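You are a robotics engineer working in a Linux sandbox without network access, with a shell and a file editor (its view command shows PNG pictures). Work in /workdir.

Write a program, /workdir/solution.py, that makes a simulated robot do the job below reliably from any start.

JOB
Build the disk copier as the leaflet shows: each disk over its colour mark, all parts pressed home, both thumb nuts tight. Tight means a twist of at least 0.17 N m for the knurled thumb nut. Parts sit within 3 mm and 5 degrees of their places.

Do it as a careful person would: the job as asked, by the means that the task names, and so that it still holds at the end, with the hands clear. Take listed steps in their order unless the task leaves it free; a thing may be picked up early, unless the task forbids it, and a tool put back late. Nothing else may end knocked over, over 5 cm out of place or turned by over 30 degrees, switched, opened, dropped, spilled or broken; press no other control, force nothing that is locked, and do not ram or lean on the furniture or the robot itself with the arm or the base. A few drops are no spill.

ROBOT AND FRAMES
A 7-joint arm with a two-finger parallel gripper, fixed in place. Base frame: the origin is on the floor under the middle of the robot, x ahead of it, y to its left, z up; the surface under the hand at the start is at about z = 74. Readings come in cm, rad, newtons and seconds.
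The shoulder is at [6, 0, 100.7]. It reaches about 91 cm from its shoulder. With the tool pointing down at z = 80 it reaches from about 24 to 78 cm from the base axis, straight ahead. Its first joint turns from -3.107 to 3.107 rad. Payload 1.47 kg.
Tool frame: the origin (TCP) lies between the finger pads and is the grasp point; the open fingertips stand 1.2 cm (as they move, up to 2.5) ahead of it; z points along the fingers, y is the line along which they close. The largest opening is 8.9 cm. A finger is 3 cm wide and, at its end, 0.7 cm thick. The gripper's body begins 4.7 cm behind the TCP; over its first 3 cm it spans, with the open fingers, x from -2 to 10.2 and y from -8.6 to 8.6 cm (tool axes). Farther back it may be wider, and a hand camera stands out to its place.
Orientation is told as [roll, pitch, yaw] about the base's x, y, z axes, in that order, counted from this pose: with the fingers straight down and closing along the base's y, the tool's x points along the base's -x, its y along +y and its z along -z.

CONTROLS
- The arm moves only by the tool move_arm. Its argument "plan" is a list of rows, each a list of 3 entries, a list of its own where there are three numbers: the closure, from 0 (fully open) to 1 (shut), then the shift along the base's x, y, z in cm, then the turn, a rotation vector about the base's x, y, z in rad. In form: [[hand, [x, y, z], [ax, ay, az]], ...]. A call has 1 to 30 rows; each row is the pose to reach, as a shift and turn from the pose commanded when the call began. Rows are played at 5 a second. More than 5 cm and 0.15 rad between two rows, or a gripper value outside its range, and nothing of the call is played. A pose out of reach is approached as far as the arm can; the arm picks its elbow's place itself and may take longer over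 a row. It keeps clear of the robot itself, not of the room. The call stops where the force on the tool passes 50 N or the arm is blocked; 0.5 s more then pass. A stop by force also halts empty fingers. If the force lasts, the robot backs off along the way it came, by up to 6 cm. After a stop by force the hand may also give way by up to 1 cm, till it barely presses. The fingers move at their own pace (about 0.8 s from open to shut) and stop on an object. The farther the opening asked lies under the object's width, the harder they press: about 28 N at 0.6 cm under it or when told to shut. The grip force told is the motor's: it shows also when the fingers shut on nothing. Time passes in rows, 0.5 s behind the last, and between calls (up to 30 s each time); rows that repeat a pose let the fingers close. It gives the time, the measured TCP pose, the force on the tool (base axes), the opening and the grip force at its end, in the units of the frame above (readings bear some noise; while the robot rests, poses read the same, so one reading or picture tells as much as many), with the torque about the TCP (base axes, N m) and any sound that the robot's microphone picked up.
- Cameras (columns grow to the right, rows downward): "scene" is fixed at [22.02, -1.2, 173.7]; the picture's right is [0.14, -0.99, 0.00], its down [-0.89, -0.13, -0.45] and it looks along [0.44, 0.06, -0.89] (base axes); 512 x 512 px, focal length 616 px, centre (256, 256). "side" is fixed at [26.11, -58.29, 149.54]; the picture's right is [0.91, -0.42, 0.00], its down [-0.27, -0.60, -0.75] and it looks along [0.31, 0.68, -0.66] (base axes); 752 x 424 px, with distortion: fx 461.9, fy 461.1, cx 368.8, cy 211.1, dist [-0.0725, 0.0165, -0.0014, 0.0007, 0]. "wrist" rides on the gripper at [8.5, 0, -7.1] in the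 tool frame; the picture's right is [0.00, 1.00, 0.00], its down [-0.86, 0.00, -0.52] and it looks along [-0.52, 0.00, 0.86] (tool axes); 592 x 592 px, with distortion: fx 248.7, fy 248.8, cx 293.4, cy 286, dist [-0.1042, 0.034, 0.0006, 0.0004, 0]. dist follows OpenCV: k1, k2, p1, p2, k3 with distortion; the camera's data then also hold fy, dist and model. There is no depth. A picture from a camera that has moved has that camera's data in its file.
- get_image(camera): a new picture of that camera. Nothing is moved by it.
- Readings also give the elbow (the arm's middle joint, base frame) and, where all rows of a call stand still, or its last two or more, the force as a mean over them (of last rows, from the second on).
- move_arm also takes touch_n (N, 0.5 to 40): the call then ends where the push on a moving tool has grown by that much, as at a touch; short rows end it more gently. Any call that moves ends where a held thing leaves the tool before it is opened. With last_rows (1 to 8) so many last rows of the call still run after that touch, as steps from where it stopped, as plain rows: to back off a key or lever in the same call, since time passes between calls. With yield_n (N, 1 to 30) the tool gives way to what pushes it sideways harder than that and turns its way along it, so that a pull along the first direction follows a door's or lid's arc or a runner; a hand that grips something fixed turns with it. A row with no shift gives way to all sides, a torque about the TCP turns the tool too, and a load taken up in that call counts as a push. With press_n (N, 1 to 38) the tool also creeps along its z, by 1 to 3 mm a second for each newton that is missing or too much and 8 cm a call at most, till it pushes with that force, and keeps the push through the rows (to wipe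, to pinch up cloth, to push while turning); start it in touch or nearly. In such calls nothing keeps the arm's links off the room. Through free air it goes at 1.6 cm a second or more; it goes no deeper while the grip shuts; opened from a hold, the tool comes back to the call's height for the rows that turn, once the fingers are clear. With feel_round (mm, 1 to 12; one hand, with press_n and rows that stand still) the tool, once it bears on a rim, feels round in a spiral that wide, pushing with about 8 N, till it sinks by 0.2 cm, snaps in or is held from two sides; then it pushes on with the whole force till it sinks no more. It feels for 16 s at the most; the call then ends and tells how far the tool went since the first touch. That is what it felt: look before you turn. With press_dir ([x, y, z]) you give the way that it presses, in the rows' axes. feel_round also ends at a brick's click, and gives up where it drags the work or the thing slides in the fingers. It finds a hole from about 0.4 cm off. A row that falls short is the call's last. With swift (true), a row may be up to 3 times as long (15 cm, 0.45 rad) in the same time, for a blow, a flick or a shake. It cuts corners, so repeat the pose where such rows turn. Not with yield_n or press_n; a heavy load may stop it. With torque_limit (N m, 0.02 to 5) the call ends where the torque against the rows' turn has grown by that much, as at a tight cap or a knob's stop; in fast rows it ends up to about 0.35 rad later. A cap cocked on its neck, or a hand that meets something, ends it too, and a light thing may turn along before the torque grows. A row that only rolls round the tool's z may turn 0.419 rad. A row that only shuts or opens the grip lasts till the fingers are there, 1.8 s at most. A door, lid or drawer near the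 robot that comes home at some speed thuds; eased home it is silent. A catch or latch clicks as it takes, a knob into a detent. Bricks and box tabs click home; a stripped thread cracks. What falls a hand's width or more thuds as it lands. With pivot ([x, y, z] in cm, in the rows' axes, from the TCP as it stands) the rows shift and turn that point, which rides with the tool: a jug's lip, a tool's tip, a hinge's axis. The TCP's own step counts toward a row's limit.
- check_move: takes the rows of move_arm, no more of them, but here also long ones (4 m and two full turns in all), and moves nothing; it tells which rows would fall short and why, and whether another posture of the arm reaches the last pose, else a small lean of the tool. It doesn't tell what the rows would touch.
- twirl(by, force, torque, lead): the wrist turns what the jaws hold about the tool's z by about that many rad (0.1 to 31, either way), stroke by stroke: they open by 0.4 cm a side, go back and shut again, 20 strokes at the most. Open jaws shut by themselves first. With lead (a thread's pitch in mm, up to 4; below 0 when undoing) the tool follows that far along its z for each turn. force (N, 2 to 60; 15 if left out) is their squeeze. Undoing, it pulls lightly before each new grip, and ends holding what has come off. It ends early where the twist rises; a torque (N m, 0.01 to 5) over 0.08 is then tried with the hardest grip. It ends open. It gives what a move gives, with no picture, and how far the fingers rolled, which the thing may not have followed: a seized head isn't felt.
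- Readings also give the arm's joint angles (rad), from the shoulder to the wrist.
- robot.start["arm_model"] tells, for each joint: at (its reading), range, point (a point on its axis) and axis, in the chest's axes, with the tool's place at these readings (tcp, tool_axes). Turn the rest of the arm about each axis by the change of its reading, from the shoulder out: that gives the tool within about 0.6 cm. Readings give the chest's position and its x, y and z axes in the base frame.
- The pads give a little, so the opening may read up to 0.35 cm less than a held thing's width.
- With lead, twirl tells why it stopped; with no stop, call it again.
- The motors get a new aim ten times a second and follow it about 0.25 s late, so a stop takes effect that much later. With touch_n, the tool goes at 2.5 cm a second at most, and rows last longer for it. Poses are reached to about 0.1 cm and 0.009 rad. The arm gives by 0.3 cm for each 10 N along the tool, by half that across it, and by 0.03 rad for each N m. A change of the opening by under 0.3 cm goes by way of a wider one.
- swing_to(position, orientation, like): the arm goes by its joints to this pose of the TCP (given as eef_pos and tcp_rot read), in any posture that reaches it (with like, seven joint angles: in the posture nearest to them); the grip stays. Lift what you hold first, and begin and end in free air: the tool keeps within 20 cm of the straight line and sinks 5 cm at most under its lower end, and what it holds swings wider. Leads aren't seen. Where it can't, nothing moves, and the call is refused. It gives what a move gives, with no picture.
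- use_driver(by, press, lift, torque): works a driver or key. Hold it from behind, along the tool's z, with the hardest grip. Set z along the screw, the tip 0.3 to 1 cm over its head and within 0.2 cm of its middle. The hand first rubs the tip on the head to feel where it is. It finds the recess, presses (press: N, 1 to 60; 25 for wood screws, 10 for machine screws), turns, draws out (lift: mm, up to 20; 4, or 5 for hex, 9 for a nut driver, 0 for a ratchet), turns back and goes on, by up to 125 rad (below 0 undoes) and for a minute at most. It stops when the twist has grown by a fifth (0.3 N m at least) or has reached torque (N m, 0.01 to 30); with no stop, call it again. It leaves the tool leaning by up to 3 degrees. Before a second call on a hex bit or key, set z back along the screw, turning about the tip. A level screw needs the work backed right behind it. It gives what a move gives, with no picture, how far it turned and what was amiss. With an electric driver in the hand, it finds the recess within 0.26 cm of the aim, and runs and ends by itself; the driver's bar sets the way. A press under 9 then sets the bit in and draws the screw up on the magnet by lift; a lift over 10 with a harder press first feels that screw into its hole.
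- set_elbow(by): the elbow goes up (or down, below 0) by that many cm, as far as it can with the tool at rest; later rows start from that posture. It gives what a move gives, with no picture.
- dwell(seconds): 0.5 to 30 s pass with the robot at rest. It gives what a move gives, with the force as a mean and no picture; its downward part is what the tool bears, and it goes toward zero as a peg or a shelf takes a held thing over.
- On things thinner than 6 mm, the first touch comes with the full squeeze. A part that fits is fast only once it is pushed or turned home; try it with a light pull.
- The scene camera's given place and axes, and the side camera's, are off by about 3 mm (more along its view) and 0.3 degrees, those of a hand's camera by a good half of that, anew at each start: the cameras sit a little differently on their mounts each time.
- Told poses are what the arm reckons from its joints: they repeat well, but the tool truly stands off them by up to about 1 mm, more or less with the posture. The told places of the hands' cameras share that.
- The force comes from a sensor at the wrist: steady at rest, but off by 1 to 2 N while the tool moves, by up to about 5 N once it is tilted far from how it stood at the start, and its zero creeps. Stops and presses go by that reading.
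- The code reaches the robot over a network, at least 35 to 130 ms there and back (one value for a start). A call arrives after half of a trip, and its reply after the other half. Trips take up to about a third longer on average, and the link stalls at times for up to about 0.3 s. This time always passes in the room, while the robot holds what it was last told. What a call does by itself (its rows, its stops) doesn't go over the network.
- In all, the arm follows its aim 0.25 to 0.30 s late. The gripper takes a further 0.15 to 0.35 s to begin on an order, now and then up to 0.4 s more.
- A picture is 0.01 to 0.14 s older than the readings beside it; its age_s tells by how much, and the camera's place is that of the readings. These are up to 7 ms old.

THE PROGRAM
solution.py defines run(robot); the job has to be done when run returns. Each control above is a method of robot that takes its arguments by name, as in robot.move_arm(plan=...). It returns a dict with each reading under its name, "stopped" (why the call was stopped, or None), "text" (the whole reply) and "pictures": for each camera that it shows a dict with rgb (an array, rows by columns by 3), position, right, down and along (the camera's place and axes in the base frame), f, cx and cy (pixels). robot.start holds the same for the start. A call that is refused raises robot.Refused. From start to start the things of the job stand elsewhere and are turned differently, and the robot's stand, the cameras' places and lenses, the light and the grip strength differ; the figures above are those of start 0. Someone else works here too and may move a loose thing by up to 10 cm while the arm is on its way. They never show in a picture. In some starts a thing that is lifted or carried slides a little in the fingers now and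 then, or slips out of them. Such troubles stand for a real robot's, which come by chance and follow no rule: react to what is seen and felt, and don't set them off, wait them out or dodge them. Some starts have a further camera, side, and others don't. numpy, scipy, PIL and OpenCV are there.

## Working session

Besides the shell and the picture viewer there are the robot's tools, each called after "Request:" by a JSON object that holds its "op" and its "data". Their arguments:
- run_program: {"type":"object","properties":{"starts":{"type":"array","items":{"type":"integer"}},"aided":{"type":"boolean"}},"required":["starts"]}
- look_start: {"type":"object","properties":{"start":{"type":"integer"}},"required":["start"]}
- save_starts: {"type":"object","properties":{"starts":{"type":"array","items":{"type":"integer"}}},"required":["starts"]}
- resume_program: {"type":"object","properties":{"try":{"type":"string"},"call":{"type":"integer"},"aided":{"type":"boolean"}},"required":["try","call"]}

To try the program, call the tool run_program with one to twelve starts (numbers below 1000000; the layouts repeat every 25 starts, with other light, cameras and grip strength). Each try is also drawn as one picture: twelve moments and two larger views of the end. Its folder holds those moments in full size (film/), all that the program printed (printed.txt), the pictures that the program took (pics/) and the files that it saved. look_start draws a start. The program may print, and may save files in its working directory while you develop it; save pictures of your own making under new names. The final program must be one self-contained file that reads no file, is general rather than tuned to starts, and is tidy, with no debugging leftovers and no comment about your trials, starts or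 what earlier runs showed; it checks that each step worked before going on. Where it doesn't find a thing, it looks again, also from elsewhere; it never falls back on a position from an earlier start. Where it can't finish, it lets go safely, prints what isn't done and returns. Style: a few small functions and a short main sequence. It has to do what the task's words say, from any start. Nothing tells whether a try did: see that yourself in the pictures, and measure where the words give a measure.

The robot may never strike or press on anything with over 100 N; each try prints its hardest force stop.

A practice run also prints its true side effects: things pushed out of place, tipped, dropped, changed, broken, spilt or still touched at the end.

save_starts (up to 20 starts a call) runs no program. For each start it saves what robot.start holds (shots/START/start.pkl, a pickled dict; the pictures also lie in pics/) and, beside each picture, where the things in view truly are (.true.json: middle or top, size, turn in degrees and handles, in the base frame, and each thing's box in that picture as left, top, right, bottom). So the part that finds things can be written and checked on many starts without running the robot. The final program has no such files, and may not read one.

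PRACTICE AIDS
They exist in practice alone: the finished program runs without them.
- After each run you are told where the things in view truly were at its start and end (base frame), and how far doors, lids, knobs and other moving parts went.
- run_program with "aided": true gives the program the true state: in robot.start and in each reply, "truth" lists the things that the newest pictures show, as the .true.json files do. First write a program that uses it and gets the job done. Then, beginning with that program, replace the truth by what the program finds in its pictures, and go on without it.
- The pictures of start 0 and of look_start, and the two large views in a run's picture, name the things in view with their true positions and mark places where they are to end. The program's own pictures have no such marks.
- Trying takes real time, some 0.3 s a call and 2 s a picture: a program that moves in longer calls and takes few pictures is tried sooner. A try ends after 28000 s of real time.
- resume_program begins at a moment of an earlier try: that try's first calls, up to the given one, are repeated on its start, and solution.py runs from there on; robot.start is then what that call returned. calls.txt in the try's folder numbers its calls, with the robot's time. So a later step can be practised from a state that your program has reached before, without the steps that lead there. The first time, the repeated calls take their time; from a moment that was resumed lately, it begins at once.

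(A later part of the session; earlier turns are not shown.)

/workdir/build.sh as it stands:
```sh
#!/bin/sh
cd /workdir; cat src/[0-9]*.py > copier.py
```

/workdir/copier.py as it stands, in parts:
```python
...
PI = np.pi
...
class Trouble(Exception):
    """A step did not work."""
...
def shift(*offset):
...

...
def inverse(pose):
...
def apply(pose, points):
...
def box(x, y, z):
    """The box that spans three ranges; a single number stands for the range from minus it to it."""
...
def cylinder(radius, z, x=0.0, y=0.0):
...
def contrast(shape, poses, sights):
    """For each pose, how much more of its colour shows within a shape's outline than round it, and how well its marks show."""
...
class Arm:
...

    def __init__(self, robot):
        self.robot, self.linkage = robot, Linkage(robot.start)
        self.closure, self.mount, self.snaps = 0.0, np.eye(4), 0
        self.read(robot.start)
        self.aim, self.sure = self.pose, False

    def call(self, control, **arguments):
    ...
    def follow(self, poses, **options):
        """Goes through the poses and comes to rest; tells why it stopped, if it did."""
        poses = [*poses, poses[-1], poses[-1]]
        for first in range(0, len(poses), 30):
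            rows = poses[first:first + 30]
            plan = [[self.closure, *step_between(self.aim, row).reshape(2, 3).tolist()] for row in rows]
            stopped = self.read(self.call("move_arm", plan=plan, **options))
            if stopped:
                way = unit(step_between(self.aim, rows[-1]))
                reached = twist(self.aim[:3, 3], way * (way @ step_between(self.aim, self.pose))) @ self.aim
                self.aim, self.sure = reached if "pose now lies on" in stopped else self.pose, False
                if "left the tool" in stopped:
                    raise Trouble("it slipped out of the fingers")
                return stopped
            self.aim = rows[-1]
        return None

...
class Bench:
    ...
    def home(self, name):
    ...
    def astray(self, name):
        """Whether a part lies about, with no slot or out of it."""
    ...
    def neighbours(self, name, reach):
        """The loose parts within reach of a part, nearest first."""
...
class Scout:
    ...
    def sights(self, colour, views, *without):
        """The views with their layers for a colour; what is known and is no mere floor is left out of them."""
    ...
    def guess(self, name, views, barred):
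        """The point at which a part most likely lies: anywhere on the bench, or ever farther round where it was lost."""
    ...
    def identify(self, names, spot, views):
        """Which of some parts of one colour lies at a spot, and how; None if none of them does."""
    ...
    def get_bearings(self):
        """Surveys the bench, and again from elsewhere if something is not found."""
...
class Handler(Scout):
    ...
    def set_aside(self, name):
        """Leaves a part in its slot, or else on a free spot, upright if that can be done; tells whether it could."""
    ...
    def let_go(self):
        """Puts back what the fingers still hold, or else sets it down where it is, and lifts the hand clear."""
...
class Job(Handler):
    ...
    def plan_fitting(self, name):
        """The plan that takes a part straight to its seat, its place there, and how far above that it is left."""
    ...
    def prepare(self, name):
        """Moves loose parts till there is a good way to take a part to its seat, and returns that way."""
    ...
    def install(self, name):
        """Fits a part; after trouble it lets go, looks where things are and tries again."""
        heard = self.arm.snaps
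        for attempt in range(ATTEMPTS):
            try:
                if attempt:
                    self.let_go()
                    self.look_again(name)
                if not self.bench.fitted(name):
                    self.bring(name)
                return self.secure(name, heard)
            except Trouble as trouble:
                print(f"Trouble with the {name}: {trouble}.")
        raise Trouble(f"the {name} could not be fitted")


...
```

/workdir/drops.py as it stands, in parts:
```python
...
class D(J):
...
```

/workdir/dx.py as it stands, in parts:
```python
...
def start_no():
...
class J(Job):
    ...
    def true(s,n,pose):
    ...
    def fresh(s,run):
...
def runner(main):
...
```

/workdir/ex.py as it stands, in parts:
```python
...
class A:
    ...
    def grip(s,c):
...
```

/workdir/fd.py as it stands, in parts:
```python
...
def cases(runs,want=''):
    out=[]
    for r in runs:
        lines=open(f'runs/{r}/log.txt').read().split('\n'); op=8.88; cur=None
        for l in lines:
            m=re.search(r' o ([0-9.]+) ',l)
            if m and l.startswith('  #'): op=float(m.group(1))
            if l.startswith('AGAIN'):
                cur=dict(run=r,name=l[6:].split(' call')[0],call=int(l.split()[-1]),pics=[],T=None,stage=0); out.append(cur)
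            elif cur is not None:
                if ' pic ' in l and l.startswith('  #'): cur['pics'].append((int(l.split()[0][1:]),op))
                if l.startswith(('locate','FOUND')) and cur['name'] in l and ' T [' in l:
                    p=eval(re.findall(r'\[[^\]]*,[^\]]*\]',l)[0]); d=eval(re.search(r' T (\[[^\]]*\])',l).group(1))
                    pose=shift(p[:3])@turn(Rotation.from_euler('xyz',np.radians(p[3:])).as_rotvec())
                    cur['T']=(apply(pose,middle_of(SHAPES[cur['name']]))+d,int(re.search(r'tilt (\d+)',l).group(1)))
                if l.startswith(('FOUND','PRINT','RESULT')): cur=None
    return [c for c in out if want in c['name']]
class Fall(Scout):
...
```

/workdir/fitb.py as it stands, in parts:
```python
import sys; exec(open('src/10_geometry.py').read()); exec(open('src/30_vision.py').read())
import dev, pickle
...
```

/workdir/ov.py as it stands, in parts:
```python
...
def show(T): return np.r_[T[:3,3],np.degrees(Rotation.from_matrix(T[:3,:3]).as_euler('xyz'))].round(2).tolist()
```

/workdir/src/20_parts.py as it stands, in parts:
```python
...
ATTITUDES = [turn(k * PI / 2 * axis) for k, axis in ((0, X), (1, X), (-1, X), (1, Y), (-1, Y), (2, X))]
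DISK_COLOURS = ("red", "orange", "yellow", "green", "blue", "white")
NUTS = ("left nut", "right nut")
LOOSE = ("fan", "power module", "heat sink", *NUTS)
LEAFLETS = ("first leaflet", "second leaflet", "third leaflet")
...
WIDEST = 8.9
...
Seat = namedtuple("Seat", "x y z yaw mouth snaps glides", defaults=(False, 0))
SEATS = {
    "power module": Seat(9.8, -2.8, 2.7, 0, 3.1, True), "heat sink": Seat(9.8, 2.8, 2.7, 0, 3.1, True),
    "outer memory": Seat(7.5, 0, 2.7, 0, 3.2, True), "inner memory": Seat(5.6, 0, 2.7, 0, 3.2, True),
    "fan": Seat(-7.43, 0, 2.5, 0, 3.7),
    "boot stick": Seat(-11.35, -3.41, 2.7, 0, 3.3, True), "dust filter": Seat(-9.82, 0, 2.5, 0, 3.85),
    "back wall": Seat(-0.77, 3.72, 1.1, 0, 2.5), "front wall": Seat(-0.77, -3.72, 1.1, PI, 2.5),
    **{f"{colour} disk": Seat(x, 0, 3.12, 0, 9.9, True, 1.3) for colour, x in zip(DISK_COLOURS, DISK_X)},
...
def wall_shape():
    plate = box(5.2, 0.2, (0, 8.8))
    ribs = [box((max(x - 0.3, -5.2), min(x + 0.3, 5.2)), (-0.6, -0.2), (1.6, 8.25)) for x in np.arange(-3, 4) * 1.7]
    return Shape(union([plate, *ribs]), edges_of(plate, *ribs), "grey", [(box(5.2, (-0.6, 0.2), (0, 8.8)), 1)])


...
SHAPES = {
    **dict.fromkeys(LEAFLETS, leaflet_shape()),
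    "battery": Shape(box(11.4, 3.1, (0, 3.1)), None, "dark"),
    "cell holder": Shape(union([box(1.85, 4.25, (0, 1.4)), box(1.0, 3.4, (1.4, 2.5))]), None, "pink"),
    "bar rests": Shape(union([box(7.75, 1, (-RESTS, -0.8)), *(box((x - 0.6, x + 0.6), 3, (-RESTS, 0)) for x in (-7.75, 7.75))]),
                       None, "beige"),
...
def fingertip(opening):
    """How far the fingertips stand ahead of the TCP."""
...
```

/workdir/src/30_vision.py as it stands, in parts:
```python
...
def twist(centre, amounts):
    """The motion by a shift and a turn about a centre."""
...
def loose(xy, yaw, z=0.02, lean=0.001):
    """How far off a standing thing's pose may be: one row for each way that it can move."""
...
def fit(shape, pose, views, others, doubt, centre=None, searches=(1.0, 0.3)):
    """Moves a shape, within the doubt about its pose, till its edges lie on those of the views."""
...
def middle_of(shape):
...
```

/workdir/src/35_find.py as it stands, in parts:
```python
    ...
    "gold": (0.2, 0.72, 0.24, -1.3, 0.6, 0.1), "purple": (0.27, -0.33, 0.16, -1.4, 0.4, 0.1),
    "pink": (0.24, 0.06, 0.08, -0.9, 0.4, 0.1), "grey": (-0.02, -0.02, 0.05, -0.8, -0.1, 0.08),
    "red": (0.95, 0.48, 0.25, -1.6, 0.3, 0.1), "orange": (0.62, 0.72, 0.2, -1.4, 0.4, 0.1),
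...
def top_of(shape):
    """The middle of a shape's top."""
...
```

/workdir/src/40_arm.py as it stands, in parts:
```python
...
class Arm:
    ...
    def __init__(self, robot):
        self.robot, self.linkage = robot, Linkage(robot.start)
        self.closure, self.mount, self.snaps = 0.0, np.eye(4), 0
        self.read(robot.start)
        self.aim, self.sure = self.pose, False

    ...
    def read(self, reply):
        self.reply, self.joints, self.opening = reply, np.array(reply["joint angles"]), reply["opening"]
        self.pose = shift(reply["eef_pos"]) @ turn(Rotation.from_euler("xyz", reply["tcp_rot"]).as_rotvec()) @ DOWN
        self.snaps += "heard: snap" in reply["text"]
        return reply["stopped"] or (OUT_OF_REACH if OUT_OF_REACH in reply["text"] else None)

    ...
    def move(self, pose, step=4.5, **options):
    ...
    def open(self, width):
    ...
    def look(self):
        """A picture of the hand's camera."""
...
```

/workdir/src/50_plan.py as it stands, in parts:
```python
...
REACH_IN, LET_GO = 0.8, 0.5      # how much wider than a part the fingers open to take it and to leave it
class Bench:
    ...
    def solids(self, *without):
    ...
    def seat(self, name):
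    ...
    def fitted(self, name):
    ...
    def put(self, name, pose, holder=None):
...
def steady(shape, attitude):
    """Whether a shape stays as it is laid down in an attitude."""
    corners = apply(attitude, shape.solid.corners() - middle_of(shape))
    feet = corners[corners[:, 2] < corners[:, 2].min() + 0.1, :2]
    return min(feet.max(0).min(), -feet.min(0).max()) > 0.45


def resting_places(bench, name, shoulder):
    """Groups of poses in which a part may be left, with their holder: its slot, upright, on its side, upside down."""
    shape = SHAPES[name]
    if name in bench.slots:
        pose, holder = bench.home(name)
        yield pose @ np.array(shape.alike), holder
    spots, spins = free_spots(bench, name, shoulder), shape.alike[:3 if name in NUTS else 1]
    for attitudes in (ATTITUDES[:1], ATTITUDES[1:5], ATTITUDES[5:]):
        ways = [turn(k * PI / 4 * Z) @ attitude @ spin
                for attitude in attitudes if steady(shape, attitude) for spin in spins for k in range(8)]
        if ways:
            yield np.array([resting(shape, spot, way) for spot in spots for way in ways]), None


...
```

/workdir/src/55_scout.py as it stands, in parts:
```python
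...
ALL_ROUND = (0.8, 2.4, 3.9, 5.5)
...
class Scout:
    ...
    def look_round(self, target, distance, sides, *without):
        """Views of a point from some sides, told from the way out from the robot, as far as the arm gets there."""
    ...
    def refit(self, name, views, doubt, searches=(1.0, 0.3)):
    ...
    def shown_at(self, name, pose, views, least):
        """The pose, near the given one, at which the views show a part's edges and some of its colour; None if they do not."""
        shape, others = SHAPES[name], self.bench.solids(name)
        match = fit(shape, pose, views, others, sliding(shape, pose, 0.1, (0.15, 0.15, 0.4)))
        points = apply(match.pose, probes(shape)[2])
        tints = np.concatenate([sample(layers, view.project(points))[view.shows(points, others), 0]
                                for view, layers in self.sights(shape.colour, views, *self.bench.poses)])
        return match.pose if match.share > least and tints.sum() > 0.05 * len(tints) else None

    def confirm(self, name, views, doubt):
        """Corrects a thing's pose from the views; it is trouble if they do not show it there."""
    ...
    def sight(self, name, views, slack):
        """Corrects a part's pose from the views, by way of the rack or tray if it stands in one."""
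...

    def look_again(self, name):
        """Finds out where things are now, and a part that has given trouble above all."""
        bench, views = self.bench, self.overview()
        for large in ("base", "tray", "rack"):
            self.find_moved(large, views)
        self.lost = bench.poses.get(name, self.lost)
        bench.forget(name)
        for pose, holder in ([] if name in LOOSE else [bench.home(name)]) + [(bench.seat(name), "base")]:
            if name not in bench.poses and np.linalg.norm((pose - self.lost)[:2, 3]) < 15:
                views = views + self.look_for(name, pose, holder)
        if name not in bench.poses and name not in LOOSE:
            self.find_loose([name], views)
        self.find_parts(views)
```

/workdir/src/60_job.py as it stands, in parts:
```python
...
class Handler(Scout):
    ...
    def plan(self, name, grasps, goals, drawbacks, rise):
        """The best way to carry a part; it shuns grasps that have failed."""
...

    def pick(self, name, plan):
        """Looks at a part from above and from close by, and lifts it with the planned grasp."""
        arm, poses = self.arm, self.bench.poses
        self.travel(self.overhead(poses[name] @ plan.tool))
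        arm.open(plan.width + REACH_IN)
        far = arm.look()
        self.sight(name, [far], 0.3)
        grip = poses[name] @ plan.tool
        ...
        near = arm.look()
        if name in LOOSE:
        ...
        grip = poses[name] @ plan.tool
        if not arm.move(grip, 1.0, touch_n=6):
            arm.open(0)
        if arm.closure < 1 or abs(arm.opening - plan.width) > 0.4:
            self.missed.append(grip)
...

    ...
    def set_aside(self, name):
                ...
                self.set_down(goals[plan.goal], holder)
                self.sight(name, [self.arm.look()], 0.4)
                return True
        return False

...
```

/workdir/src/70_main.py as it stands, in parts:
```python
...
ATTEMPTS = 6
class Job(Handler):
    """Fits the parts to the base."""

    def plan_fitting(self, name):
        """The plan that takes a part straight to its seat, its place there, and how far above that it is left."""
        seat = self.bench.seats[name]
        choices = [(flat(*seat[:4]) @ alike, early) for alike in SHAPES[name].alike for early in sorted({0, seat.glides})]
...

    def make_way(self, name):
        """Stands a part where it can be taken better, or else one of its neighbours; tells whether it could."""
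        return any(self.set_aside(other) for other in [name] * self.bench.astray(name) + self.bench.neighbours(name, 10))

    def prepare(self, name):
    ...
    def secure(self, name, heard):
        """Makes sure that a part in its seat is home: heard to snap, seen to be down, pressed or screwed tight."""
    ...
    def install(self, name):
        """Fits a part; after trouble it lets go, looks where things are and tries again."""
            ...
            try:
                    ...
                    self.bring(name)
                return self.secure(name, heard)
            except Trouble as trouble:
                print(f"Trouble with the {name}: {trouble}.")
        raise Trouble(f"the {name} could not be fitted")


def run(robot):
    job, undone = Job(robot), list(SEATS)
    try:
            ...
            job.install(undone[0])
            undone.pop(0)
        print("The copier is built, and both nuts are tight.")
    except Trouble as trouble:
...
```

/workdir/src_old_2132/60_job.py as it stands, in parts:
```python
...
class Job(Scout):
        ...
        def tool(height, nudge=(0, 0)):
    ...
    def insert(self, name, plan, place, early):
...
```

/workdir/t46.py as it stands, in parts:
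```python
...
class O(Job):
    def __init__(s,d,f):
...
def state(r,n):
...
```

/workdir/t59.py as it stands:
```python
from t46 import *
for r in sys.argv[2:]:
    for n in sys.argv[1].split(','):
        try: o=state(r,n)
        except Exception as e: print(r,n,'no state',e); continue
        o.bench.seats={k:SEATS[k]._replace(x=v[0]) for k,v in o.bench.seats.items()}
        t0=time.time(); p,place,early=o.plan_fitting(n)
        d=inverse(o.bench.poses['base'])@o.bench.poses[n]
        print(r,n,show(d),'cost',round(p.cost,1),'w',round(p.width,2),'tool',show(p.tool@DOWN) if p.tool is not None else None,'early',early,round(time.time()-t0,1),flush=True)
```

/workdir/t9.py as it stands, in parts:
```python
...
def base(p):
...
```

View /workdir/v/a.png

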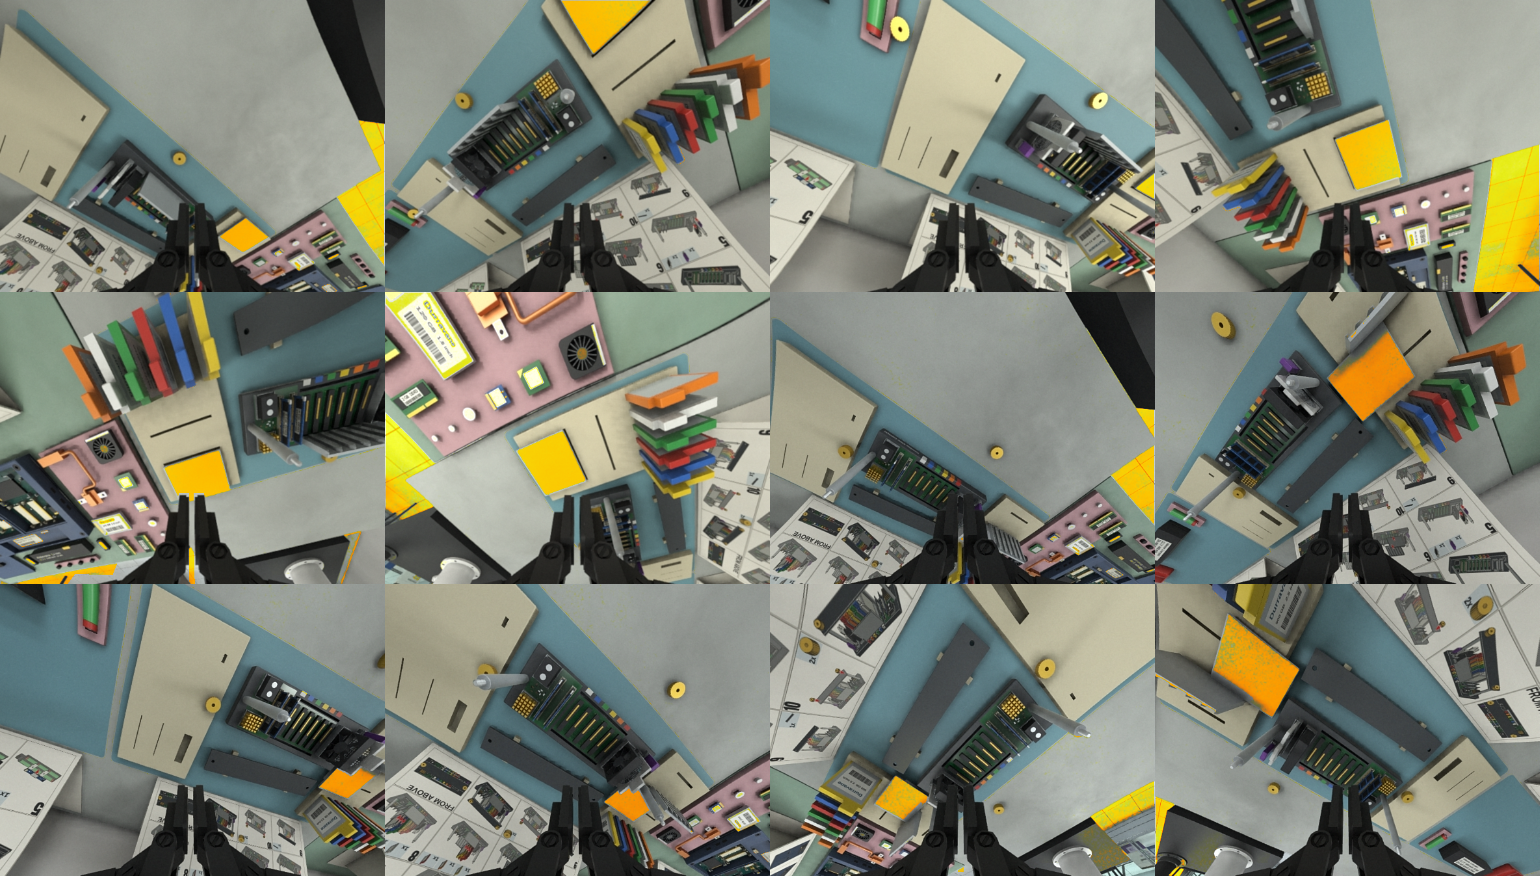

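```bash
cd /workdir && python3 - <<'E'
import re
def sub(f,a,b,n=1):
    s=open(f).read(); assert s.count(a)>=1,(f,a); open(f,'w').write(s.replace(a,b) if n==0 else s.replace(a,b,n))
sub('src/35_find.py','"grey": (-0.02, -0.02, 0.05, -0.8, -0.1, 0.08)','"grey": (-0.022, -0.042, 0.015, -0.45, 0.5, 0.08)') if '"grey": (-0.02, -0.02' in open('src/35_find.py').read() else sub('src/30_vision.py','"grey": (-0.02, -0.02, 0.05, -0.8, -0.1, 0.08)','"grey": (-0.022, -0.042, 0.015, -0.45, 0.5, 0.08)')
sub('src/20_parts.py','NUTS = ("left nut", "right nut")\n','NUTS, WALLS = ("left nut", "right nut"), ("back wall", "front wall")\n')
sub('src/20_parts.py','[(box(5.2, (-0.6, 0.2), (0, 8.8)), 1)])','[(box(5.2, (-0.6, 0.2), (0, 8.8)), 1), (plate, 2)])')
sub('src/55_scout.py','        return match.pose if match.share > least and tints.sum() > 0.05 * len(tints) else None','''        tinted = tints.sum() > 0.05 * len(tints) or name in WALLS      # a wall shows its tint only where it lies flat
        return match.pose if match.share > least and tinted else None''')
sub('src/50_plan.py','-feet.min(0).max()) > 0.45','-feet.min(0).max()) > 0.35')
sub('src/50_plan.py','''    for attitudes in (ATTITUDES[:1], ATTITUDES[1:5], ATTITUDES[5:]):
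''','''    for attitudes in (ATTITUDES[3:5], ATTITUDES[1:3]) if name in WALLS else (ATTITUDES[:1], ATTITUDES[1:5], ATTITUDES[5:]):
''')
sub('src/50_plan.py','''its slot, upright, on its side, upside down."""''','''its slot, then ever farther from upright."""''')
sub('src/40_arm.py','self.closure, self.mount, self.snaps = 0.0, np.eye(4), 0','self.closure, self.mount, self.snaps, self.pops = 0.0, np.eye(4), 0, 0')
sub('src/40_arm.py','''        self.snaps += "heard: snap" in reply["text"]
''','''        sounds = " ".join(row for row in reply["text"].splitlines() if row.startswith("heard"))
        self.snaps += "snap" in sounds
        self.pops += "pop" in sounds
''')
sub('src/60_job.py','''        if not arm.move(grip, 1.0, touch_n=6):
            arm.open(0)
''','''        if not (self.straddle(grip) if plan.width + REACH_IN > WIDEST else arm.move(grip, 1.0, touch_n=6)):
            arm.open(0)
''')
sub('src/60_job.py','''    def pick(self, name, plan):''','''    def straddle(self, grip):
        """Reaches round a part that only just fits: one finger pushes it on till the other drops past it."""
        closing = grip[:3, 1]
        foot = min(apply(grip, [(x, WIDEST / 2 + 0.7, fingertip(WIDEST)) for x in (-1.5, 1.5)]), key=lambda point: point[2])
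        tilted = twist(foot, np.r_[0, 0, 0, 0.13 * np.cross(Z, closing)]) @ grip
        steps = ((tilted, 0.35, 1.0), (tilted, -0.25, 0.15), (grip, -0.45, 0.03))
        return any(self.arm.move(shift(offset * closing) @ pose, step, touch_n=6) for pose, offset, step in steps)

    def pick(self, name, plan):''')
sub('src/60_job.py','''                self.sight(name, [self.arm.look()], 0.4)
                return True
''','''                if name in WALLS and not holder:
                    self.tell_ends(name)
                else:
                    self.sight(name, [self.arm.look()], 0.4)
                return True
''')
sub('src/55_scout.py','''    def look_again(self, name):''','''    def tell_ends(self, name):
        """Looks which end of a wall is its top; that does not show from its back."""
        bench, middle = self.bench, middle_of(SHAPES[name])
        pose = bench.poses[name]
        views = self.look_round(apply(pose, middle), 24, ALL_ROUND, name)
        fits = [fit(SHAPES[name], pose @ twist(middle, np.r_[0, 0, 0, angle * Y]), views, bench.solids(name), loose(0.3, 0.05))
                for angle in (0, PI)]
        bench.put(name, max(fits, key=lambda match: match.share).pose)
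        self.confirm(name, views, loose(0.1, 0.02))

    def look_again(self, name):''')
sub('src/70_main.py','''def run(robot):''','''    def popped_parts(self):
        """After a catch was heard to pop: the part that looks least seated; one that leans counts as not fitted."""
        arm, bench = self.arm, self.bench
        names = [name for name, seat in SEATS.items() if seat.snaps and bench.fitted(name)]
        if arm.pops == self.mended or not names:
            return []
        self.mended = arm.pops
        if arm.pops > ATTEMPTS:
            raise Trouble("parts keep popping out of their catches")
        views = self.look_round(apply(bench.poses["base"], 5 * Z), 28, ALL_ROUND, *bench.holders)
        self.confirm("base", views, loose(0.3, 0.02, 0.001))
        poses = {name: self.refit(name, views, loose(0.3, 0.02, 0.1, 0.2)).pose for name in names}
        offsets = {name: np.linalg.norm(apply(poses[name] - bench.poses[name], top_of(SHAPES[name]))) for name in names}
        name = max(names, key=offsets.get)
        if offsets[name] > 0.4:
            bench.put(name, poses[name])
        return [name]


def run(robot):''')
s=open('src/70_main.py').read().replace('''        raise Trouble(f"the {name} could not be fitted")


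    def popped''','''        raise Trouble(f"the {name} could not be fitted")

    def popped''').replace('''            undone.pop(0)
''','''            undone[:1] = job.popped_parts()
''').replace('''    """Fits the parts to the base."""

''','''    """Fits the parts to the base."""

    mended = 0      # how many of the pops heard have been seen to

''')
open('src/70_main.py','w').write(s)
E
./build.sh; grep -h "heard" runs/02[3-7]*/log.txt | sed 's/.*heard: \([a-z ,;]*\).*/\1/' | sed 's/ stopped.*//' | sort | uniq -c; grep -m3 -n "heard" runs/027_start510/calls.txt | cut -c1-300
```

```text
      1 pop
    288 snap
     73 thud
      1 thud, thud
```

```bash
cd /workdir && cat > t65.py <<'E'
from fd import *
import sys,time,t46,glob
r=sys.argv[1]
c=cases([r],'wall')[0]; f=Fall(c); n=c['name']; f.lost=f.bench.home(n)[0]; V=f.views(0,14)
t0=time.time(); spot=f.guess(n,V,[cylinder(24,(TABLE-5,TABLE+HIGH))]); print('spot',spot,round(time.time()-t0))
close=V[6:10]
res=f.identify([n],spot,close); print(res and show(res[1]),round(time.time()-t0))
pose=res[1]; m=fit(SHAPES[n],pose,close,f.bench.solids(),loose(.1,.02)); print(m.share,m.count,contrast(SHAPES[n],pose[None],f.sights('grey',close)))
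o=t46.O(f'runs/{r}',f"runs/{r}/state_{c['call']}.pkl"); o.bench.put(n,pose); o.tell_ends=lambda n:None
t0=time.time(); p,place,early=o.prepare(n); print('final',round(p.cost,1),p.width,show(p.tool@DOWN),round(time.time()-t0))
E
(python3 t65.py 027_start524 > /tmp/a.txt 2>&1 &); python3 t65.py 026_start407; sleep 5; cat /tmp/a.txt
```

```text
spot [61.577 12.847 78.684] 7
[57.34, 12.95, 76.4, 90.0, 0.0, 90.77] 28
0.6509029289251035 387 [0.711]
spot [52.78  22.49  76.809] 8
[57.22, 22.71, 76.4, 90.0, -0.0, -89.74] 29
0.7652077867792213 412 [0.836]
       front wall 11.1 [-0.45, 1.38, 4.4, 90.0, 0.0, -112.5] -> [46.77, 12.55, 79.2, 90.0, 90.0, 0.0] None
       front wall 7.0 [-0.83, -0.2, 8.77, 0.0, -37.5, 0.0] -> [57.32, 22.6, 74.39, 0.05, 0.06, -89.93] rack
final 2.6 0.8 [-0.0, -0.2, 6.11, 0.0, 0.0, 0.0] 7Traceback (most recent call last):
  File "/workdir/t65.py", line 10, in <module>
    t0=time.time(); p,place,early=o.prepare(n); print('final',round(p.cost,1),p.width,show(p.tool@DOWN),round(time.time()-t0))
                                  ~~~~~~~~~^^^
  File "/workdir/copier.py", line 1685, in prepare
    raise Trouble(f"the fingers cannot get at the {name}")
copier.Trouble: the fingers cannot get at the back wall
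```

```bash
cd /workdir && for d in runs/014* runs/020* runs/023* runs/026* runs/027*; do echo "$(basename $d): $(grep -h 'Trouble with\|Stopped' $d/printed.txt | grep -v 'is not where it was' | sed 's/Trouble with the //; s/it slipped out of the fingers/SLIP/' | tr '\n' '|' | cut -c1-330)"; done
```

```text
014_start32: 
014_start57: 
014_start7: 
020_start300: heat sink: the fingers did not get the heat sink.|
020_start305: red disk: the red disk does not go in.|red disk: the red disk does not go in.|red disk: SLIP.|red disk: the fingers cannot get at the red disk.|red disk: the red disk was not found.|red disk: the red disk was not found.|Stopped, since the red disk could not be fitted. Not done: red disk, orange disk, yellow disk, green disk, blu
020_start306: left nut: the fingers did not get the left nut.|left nut: the left nut does not get tight.|left nut: the left nut does not get tight.|left nut: the left nut does not get tight.|left nut: the left nut does not get tight.|left nut: the left nut does not get tight.|Stopped, since the left nut could not be fitted. Not done: left nut
020_start309: power module: SLIP.|left nut: the fingers did not get the left nut.|
020_start311: yellow disk: SLIP.|right nut: SLIP.|right nut: the right nut does not get tight.|right nut: the robot refused: it found no way there; nothing moved.|right nut: the robot refused: it found no way there; nothing moved.|right nut: the robot refused: it found no way there; nothing moved.|right nut: the robot refused: it found no way
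020_start315: right nut: there is no clear way for the arm.|
020_start316: yellow disk: SLIP.|top bar: the fingers cannot get at the right nut.|left nut: the left nut does not get tight.|
020_start317: red disk: the red disk does not go in.|red disk: the red disk does not go in.|red disk: the red disk does not go in.|red disk: the red disk does not go in.|red disk: the red disk does not go in.|red disk: the red disk was not found.|Stopped, since the red disk could not be fitted. Not done: red disk, orange disk, yellow disk, gr
023_start326: orange disk: SLIP.|orange disk: the orange disk was not found.|
023_start327: 
023_start328: 
023_start333: back wall: the back wall does not go in.|
023_start335: 
023_start343: top bar: SLIP.|
023_start346: blue disk: SLIP.|top bar: SLIP.|
023_start348: 
026_start404: 
026_start407: back wall: SLIP.|back wall: the fingers cannot get at the back wall.|back wall: the fingers cannot get at the back wall.|back wall: the fingers cannot get at the back wall.|Stopped, since the back wall could not be fitted. Not done: back wall, front wall, red disk, orange disk, yellow disk, green disk, blue disk, white disk, top
026_start412: 
026_start413: right nut: the fingers did not get the right nut.|
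026_start414: right nut: the arm was stopped: the force on the tool passed its limit at 50 N (the readings are from after the stop); the commanded pose is now the measured one.|
026_start419: 
026_start420: front wall: the front wall does not go in.|white disk: SLIP.|top bar: SLIP.|top bar: SLIP.|
026_start422: 
027_start500: 
027_start501: left nut: the arm was stopped: out of reach.|left nut: the arm was stopped: out of reach.|left nut: the arm was stopped: out of reach.|
027_start502: 
027_start504: 
027_start505: red disk: SLIP.|right nut: SLIP.|right nut: the fingers cannot get at the right nut.|right nut: the fingers cannot get at the right nut.|right nut: the fingers cannot get at the right nut.|Stopped, since the right nut could not be fitted. Not done: right nut.|
027_start510: right nut: the fingers did not get the right nut.|
027_start520: 
027_start524: front wall: SLIP.|front wall: the front wall was not found.|front wall: the front wall was not found.|front wall: the front wall was not found.|Stopped, since the front wall could not be fitted. Not done: front wall, red disk, orange disk, yellow disk, green disk, blue disk, white disk, top bar, left nut, right nut.|
```

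```bash
cd /workdir && python3 - <<'E'
def sub(f,a,b):
    s=open(f).read(); assert s.count(a)==1,(f,a,s.count(a)); open(f,'w').write(s.replace(a,b))
sub('src/20_parts.py','''    "back wall": Seat(-0.77, 3.72, 1.1, 0, 2.5), "front wall": Seat(-0.77, -3.72, 1.1, PI, 2.5),''','''    "front wall": Seat(-0.77, -3.72, 1.1, PI, 2.5), "back wall": Seat(-0.77, 3.72, 1.1, 0, 2.5),''')
sub('src/20_parts.py','("back wall", "front wall")\n','("front wall", "back wall")\n')
f='src/70_main.py'
sub(f,'''    mended = 0      # how many of the pops heard have been seen to

''','''    def __init__(self, robot):
        super().__init__(robot)
        self.undone = list(SEATS)
        self.mended = 0      # how many of the pops heard have been seen to

''')
sub(f,'''        """Stands a part where it can be taken better, or else one of its neighbours; tells whether it could."""
        return any(self.set_aside(other) for other in [name] * self.bench.astray(name) + self.bench.neighbours(name, 10))
''','''        """Stands a part where it can be taken better, or else moves one of its neighbours; tells whether it could."""
        if any(self.set_aside(other) for other in [name] * self.bench.astray(name) + self.bench.neighbours(name, 10)):
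            return True
        if name == "front wall" and "back wall" in self.undone:      # the leaflet has both in one step
            self.install("back wall")
            return True
        return False
''')
sub(f,'''                return self.secure(name, heard)
''','''                self.secure(name, heard)
                return self.undone.remove(name)
''')
s=open(f).read(); a=s.index('    def popped_parts'); 
s=s[:a]+'''    def find_popped(self):
        """After a catch was heard to pop, the part that looks least seated is to be pressed again, or fitted anew if it leans."""
        arm, bench = self.arm, self.bench
        names = [name for name, seat in SEATS.items() if seat.snaps and bench.fitted(name)]
        if arm.pops == self.mended or not names:
            return
        self.mended = arm.pops
        if arm.pops > ATTEMPTS:
            raise Trouble("parts keep popping out of their catches")
        views = self.look_round(apply(bench.poses["base"], 5 * Z), 28, ALL_ROUND, "base", *SEATS)
        self.confirm("base", views, loose(0.3, 0.02, 0.001))
        poses = {name: self.refit(name, views, loose(0.3, 0.02, 0.1, 0.2)).pose for name in names}
        offsets = {name: np.linalg.norm(apply(poses[name] - bench.poses[name], top_of(SHAPES[name]))) for name in names}
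        name = max(names, key=offsets.get)
        self.undone.insert(0, name)
        if offsets[name] > 0.4:
            bench.put(name, poses[name])


def run(robot):
    job = Job(robot)
    try:
        job.get_bearings()
        while job.undone:
            job.install(job.undone[0])
            job.find_popped()
        print("The copier is built, and both nuts are tight.")
    except Trouble as trouble:
        print(f"Stopped, since {trouble}. Not done: {', '.join(job.undone)}.")
    try:
        job.let_go()
    except Trouble as trouble:
        print(f"The hand is not clear: {trouble}.")
'''
open(f,'w').write(s)
E
./build.sh; cat > t66.py <<'E'
from t46 import *
import glob
print(sorted(glob.glob('runs/027_start505/state_[67]*')))
print([l[:150] for l in open('runs/027_start505/log.txt') if l.startswith(('AGAIN','STEP right','PRINT'))])
for k in (702,):
    o=O('runs/027_start505',f'runs/027_start505/state_{k}.pkl'); print(show(inverse(o.bench.poses['tray'])@o.bench.poses['right nut']),o.bench.holders['right nut'])
    t0=time.time()
    try: p=o.prepare('right nut'); print(p[0].cost)
    except Trouble as t: print(t)
    print(time.time()-t0)
o=state('023_start335','right nut'); t0=time.time(); print(o.prepare('right nut')[0].cost,time.time()-t0)
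E
(python3 t59.py "front wall" 023_start326 023_start327 023_start328 023_start333 023_start335 023_start343 023_start346 023_start348 > /tmp/a.txt 2>&1 &) ; python3 t66.py
```

```text
['runs/027_start505/state_634.pkl', 'runs/027_start505/state_648.pkl', 'runs/027_start505/state_702.pkl', 'runs/027_start505/state_747.pkl']
['PRINT Trouble with the red disk: it slipped out of the fingers.\n', 'AGAIN red disk call 352\n', 'STEP right nut call 634\n', 'PRINT Trouble with the right nut: it slipped out of the fingers.\n', 'AGAIN right nut call 648\n', 'PRINT Trouble with the right nut: the fingers cannot get at the right nut.\n', 'AGAIN right nut call 702\n', 'PRINT Trouble with the right nut: the fingers cannot get at the right nut.\n', 'AGAIN right nut call 747\n', 'PRINT Trouble with the right nut: the fingers cannot get at the right nut.\n', 'PRINT Stopped, since the right nut could not be fitted. Not done: right nut.\n']
[-4.91, 8.23, 1.42, -85.58, -5.52, -86.61] None
       right nut 8.3 [-0.08, -3.22, 0.6, 90.0, 0.0, 7.5] -> [62.62, -34.23, 76.91, -90.0, 0.0, 135.0] None
       right nut 10.9 [-0.0, -1.68, 2.56, 0.0, -22.5, 90.0] -> [53.19, -37.65, 75.8, 0.0, 0.0, 0.0] None
1.9677068734836258
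44.47198510169983
       right nut 5.4 [0.8, 0.0, 2.95, 0.0, 0.0, -180.0] -> [58.5, -12.89, 74.0, 0.0, 0.0, -45.0] None
1.9637642842713627 8.697471618652344
```

```bash
cd /workdir && cat > t67.py <<'E'
from t46 import *
for r in sys.argv[1:]:
    o=state(r,'back wall'); out=[r]
    for n in WALLS:
        p,place,early=o.plan_fitting(n); out+=[n,round(p.cost,1),p.width,show(p.tool@DOWN) if p.tool is not None else None]; o.bench.put(n,o.bench.seat(n),'base')
    print(*out,flush=True)
E
(python3 t67.py $(ls runs | grep "^02[67]" | head -8) > /tmp/a.txt 2>&1 &); python3 t67.py $(ls runs | grep "^02[37]" ); cat /tmp/a.txt
```

```text
023_start326 front wall 2.6 0.8 [-0.0, -0.2, 6.11, 0.0, 0.0, -180.0] back wall 3.0 0.8 [-0.0, -0.2, 8.71, 0.0, 0.0, -180.0]
023_start327 front wall 2.6 0.8 [-0.0, -0.2, 6.11, 0.0, 0.0, -180.0] back wall 3.0 0.8 [-0.0, -0.2, 8.71, 0.0, 0.0, 0.0]
023_start328 front wall 2.6 0.8 [-0.0, -0.2, 6.11, 0.0, 0.0, 0.0] back wall 3.0 0.8 [-0.0, -0.2, 8.71, 0.0, 0.0, -180.0]
023_start333 front wall 2.6 0.8 [-0.0, -0.2, 6.11, 0.0, 0.0, -180.0] back wall 3.0 0.8 [-0.0, -0.2, 8.71, 0.0, 0.0, 0.0]
023_start335 front wall 2.6 0.8 [-0.0, -0.2, 6.11, 0.0, 0.0, 0.0] back wall 3.0 0.8 [-0.0, -0.2, 8.71, 0.0, 0.0, -180.0]
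023_start343 front wall 2.6 0.8 [-0.0, -0.2, 6.11, 0.0, 0.0, 0.0] back wall 3.0 0.8 [-0.0, -0.2, 8.71, 0.0, 0.0, -180.0]
023_start346 front wall 2.6 0.8 [-0.0, -0.2, 6.11, 0.0, 0.0, -180.0] back wall 3.0 0.8 [-0.0, -0.2, 8.71, 0.0, 0.0, -180.0]
023_start348 front wall 2.6 0.8 [-0.0, -0.2, 6.11, 0.0, 0.0, 0.0] back wall 3.0 0.8 [-0.0, -0.2, 8.71, 0.0, 0.0, 0.0]
027_start500 front wall 2.6 0.8 [-0.0, -0.2, 6.11, 0.0, 0.0, 0.0] back wall 3.0 0.8 [-0.0, -0.2, 8.71, 0.0, 0.0, 0.0]
027_start501 front wall 2.6 0.8 [-0.0, -0.2, 6.11, 0.0, 0.0, 0.0] back wall 3.0 0.8 [-0.0, -0.2, 8.71, 0.0, 0.0, -180.0]
027_start502 front wall 2.6 0.8 [-0.0, -0.2, 6.11, 0.0, 0.0, -180.0] back wall 3.0 0.8 [-0.0, -0.2, 8.71, 0.0, 0.0, 0.0]
027_start504 front wall 2.6 0.8 [-0.0, -0.2, 6.11, 0.0, 0.0, 0.0] back wall 3.0 0.8 [-0.0, -0.2, 8.71, 0.0, 0.0, 0.0]
027_start505 front wall 2.6 0.8 [-0.0, -0.2, 6.11, 0.0, 0.0, -180.0] back wall 3.0 0.8 [-0.0, -0.2, 8.71, 0.0, 0.0, -180.0]
027_start510 front wall 2.6 0.8 [-0.0, -0.2, 6.11, 0.0, 0.0, 0.0] back wall 3.0 0.8 [-0.0, -0.2, 8.71, 0.0, 0.0, -180.0]
027_start520 front wall 2.6 0.8 [-0.0, -0.2, 6.11, 0.0, 0.0, 0.0] back wall 3.0 0.8 [-0.0, -0.2, 8.71, 0.0, 0.0, 0.0]
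027_start524 front wall 2.6 0.8 [-0.0, -0.2, 6.11, 0.0, 0.0, 0.0] back wall 3.0 0.8 [-0.0, -0.2, 8.71, 0.0, 0.0, 0.0]
026_start404 front wall 2.6 0.8 [-0.0, -0.2, 6.11, 0.0, 0.0, 0.0] back wall 3.0 0.8 [-0.0, -0.2, 8.71, 0.0, 0.0, -180.0]
026_start407 front wall 2.6 0.8 [-0.0, -0.2, 6.11, 0.0, 0.0, 0.0] back wall 3.0 0.8 [-0.0, -0.2, 8.71, 0.0, 0.0, -180.0]
026_start412 front wall 2.6 0.8 [-0.0, -0.2, 6.11, 0.0, 0.0, 0.0] back wall 3.0 0.8 [-0.0, -0.2, 8.71, 0.0, 0.0, -180.0]
026_start413 front wall 2.6 0.8 [-0.0, -0.2, 6.11, 0.0, 0.0, 0.0] back wall 3.0 0.8 [-0.0, -0.2, 8.71, 0.0, 0.0, 0.0]
026_start414 front wall 2.6 0.8 [-0.0, -0.2, 6.11, 0.0, 0.0, -180.0] back wall 3.0 0.8 [-0.0, -0.2, 8.71, 0.0, 0.0, 0.0]
026_start419 front wall 2.6 0.8 [-0.0, -0.2, 6.11, 0.0, 0.0, 0.0] back wall 3.0 0.8 [-0.0, -0.2, 8.71, 0.0, 0.0, -180.0]
026_start420 front wall 2.6 0.8 [-0.0, -0.2, 6.11, 0.0, 0.0, 0.0] back wall 3.0 0.8 [-0.0, -0.2, 8.71, 0.0, 0.0, 0.0]
026_start422 front wall 2.6 0.8 [-0.0, -0.2, 6.11, 0.0, 0.0, -180.0] back wall 3.0 0.8 [-0.0, -0.2, 8.71, 0.0, 0.0, 0.0]
```

```bash
cd /workdir && cat > drops2.py <<'E'
import sys; sys.path.insert(0,'/workdir')
from drops import *
class D2(D):
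    topop=True; now=None
    def release(s,pose,holder=None):
        if s.held=='inner memory' and holder=='base' and s.topop:
            s.topop=False; o=s.arm.opening
            for w in (0.8,2.6,3.0,3.4):
                s.arm.open(w)
                if s.arm.pops: break
            s.arm.open(0.8); s.arm.opening=o
        D.release(s,pose,holder)
    def tell_ends(s,n):
        s.say('ENDS',n,show(s.bench.poses[n])); D.tell_ends(s,n); s.say('ENDS ->',show(s.bench.poses[n]),*s.true(n,s.bench.poses[n]))
def make2(lists,seed,attempts=4):
  def main(R,say):
    n=start_no(); j=D2(R); j.rng=np.random.default_rng(n+seed); j.fresh(f'023_start{n}'); copier.ATTEMPTS=attempts
    plain,dropped=lists(n); j.todrop=set(dropped); j.undone=[k for k in SEATS if k in plain+dropped]
    while j.undone:
        name=j.undone[0]
        try: j.install(name); say('RESULT',name,'ok'); print(name,'ok'); j.find_popped()
        except Trouble as t:
            say('RESULT',name,'FAILED',t); print(name,'FAILED'); 
            if name in j.undone: j.undone.remove(name)
            try: j.let_go()
            except Trouble: pass
  return runner(main)
E
cat > solution.py <<'E'
import sys; sys.path.insert(0,'/workdir')
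from drops2 import *
run=make2(lambda n:(['power module','heat sink','outer memory','inner memory'],[]) if n in (328,343) else (['dust filter'],list(WALLS)),1,3)
E
python3 -c "import solution"
```

```text
(no output)
```

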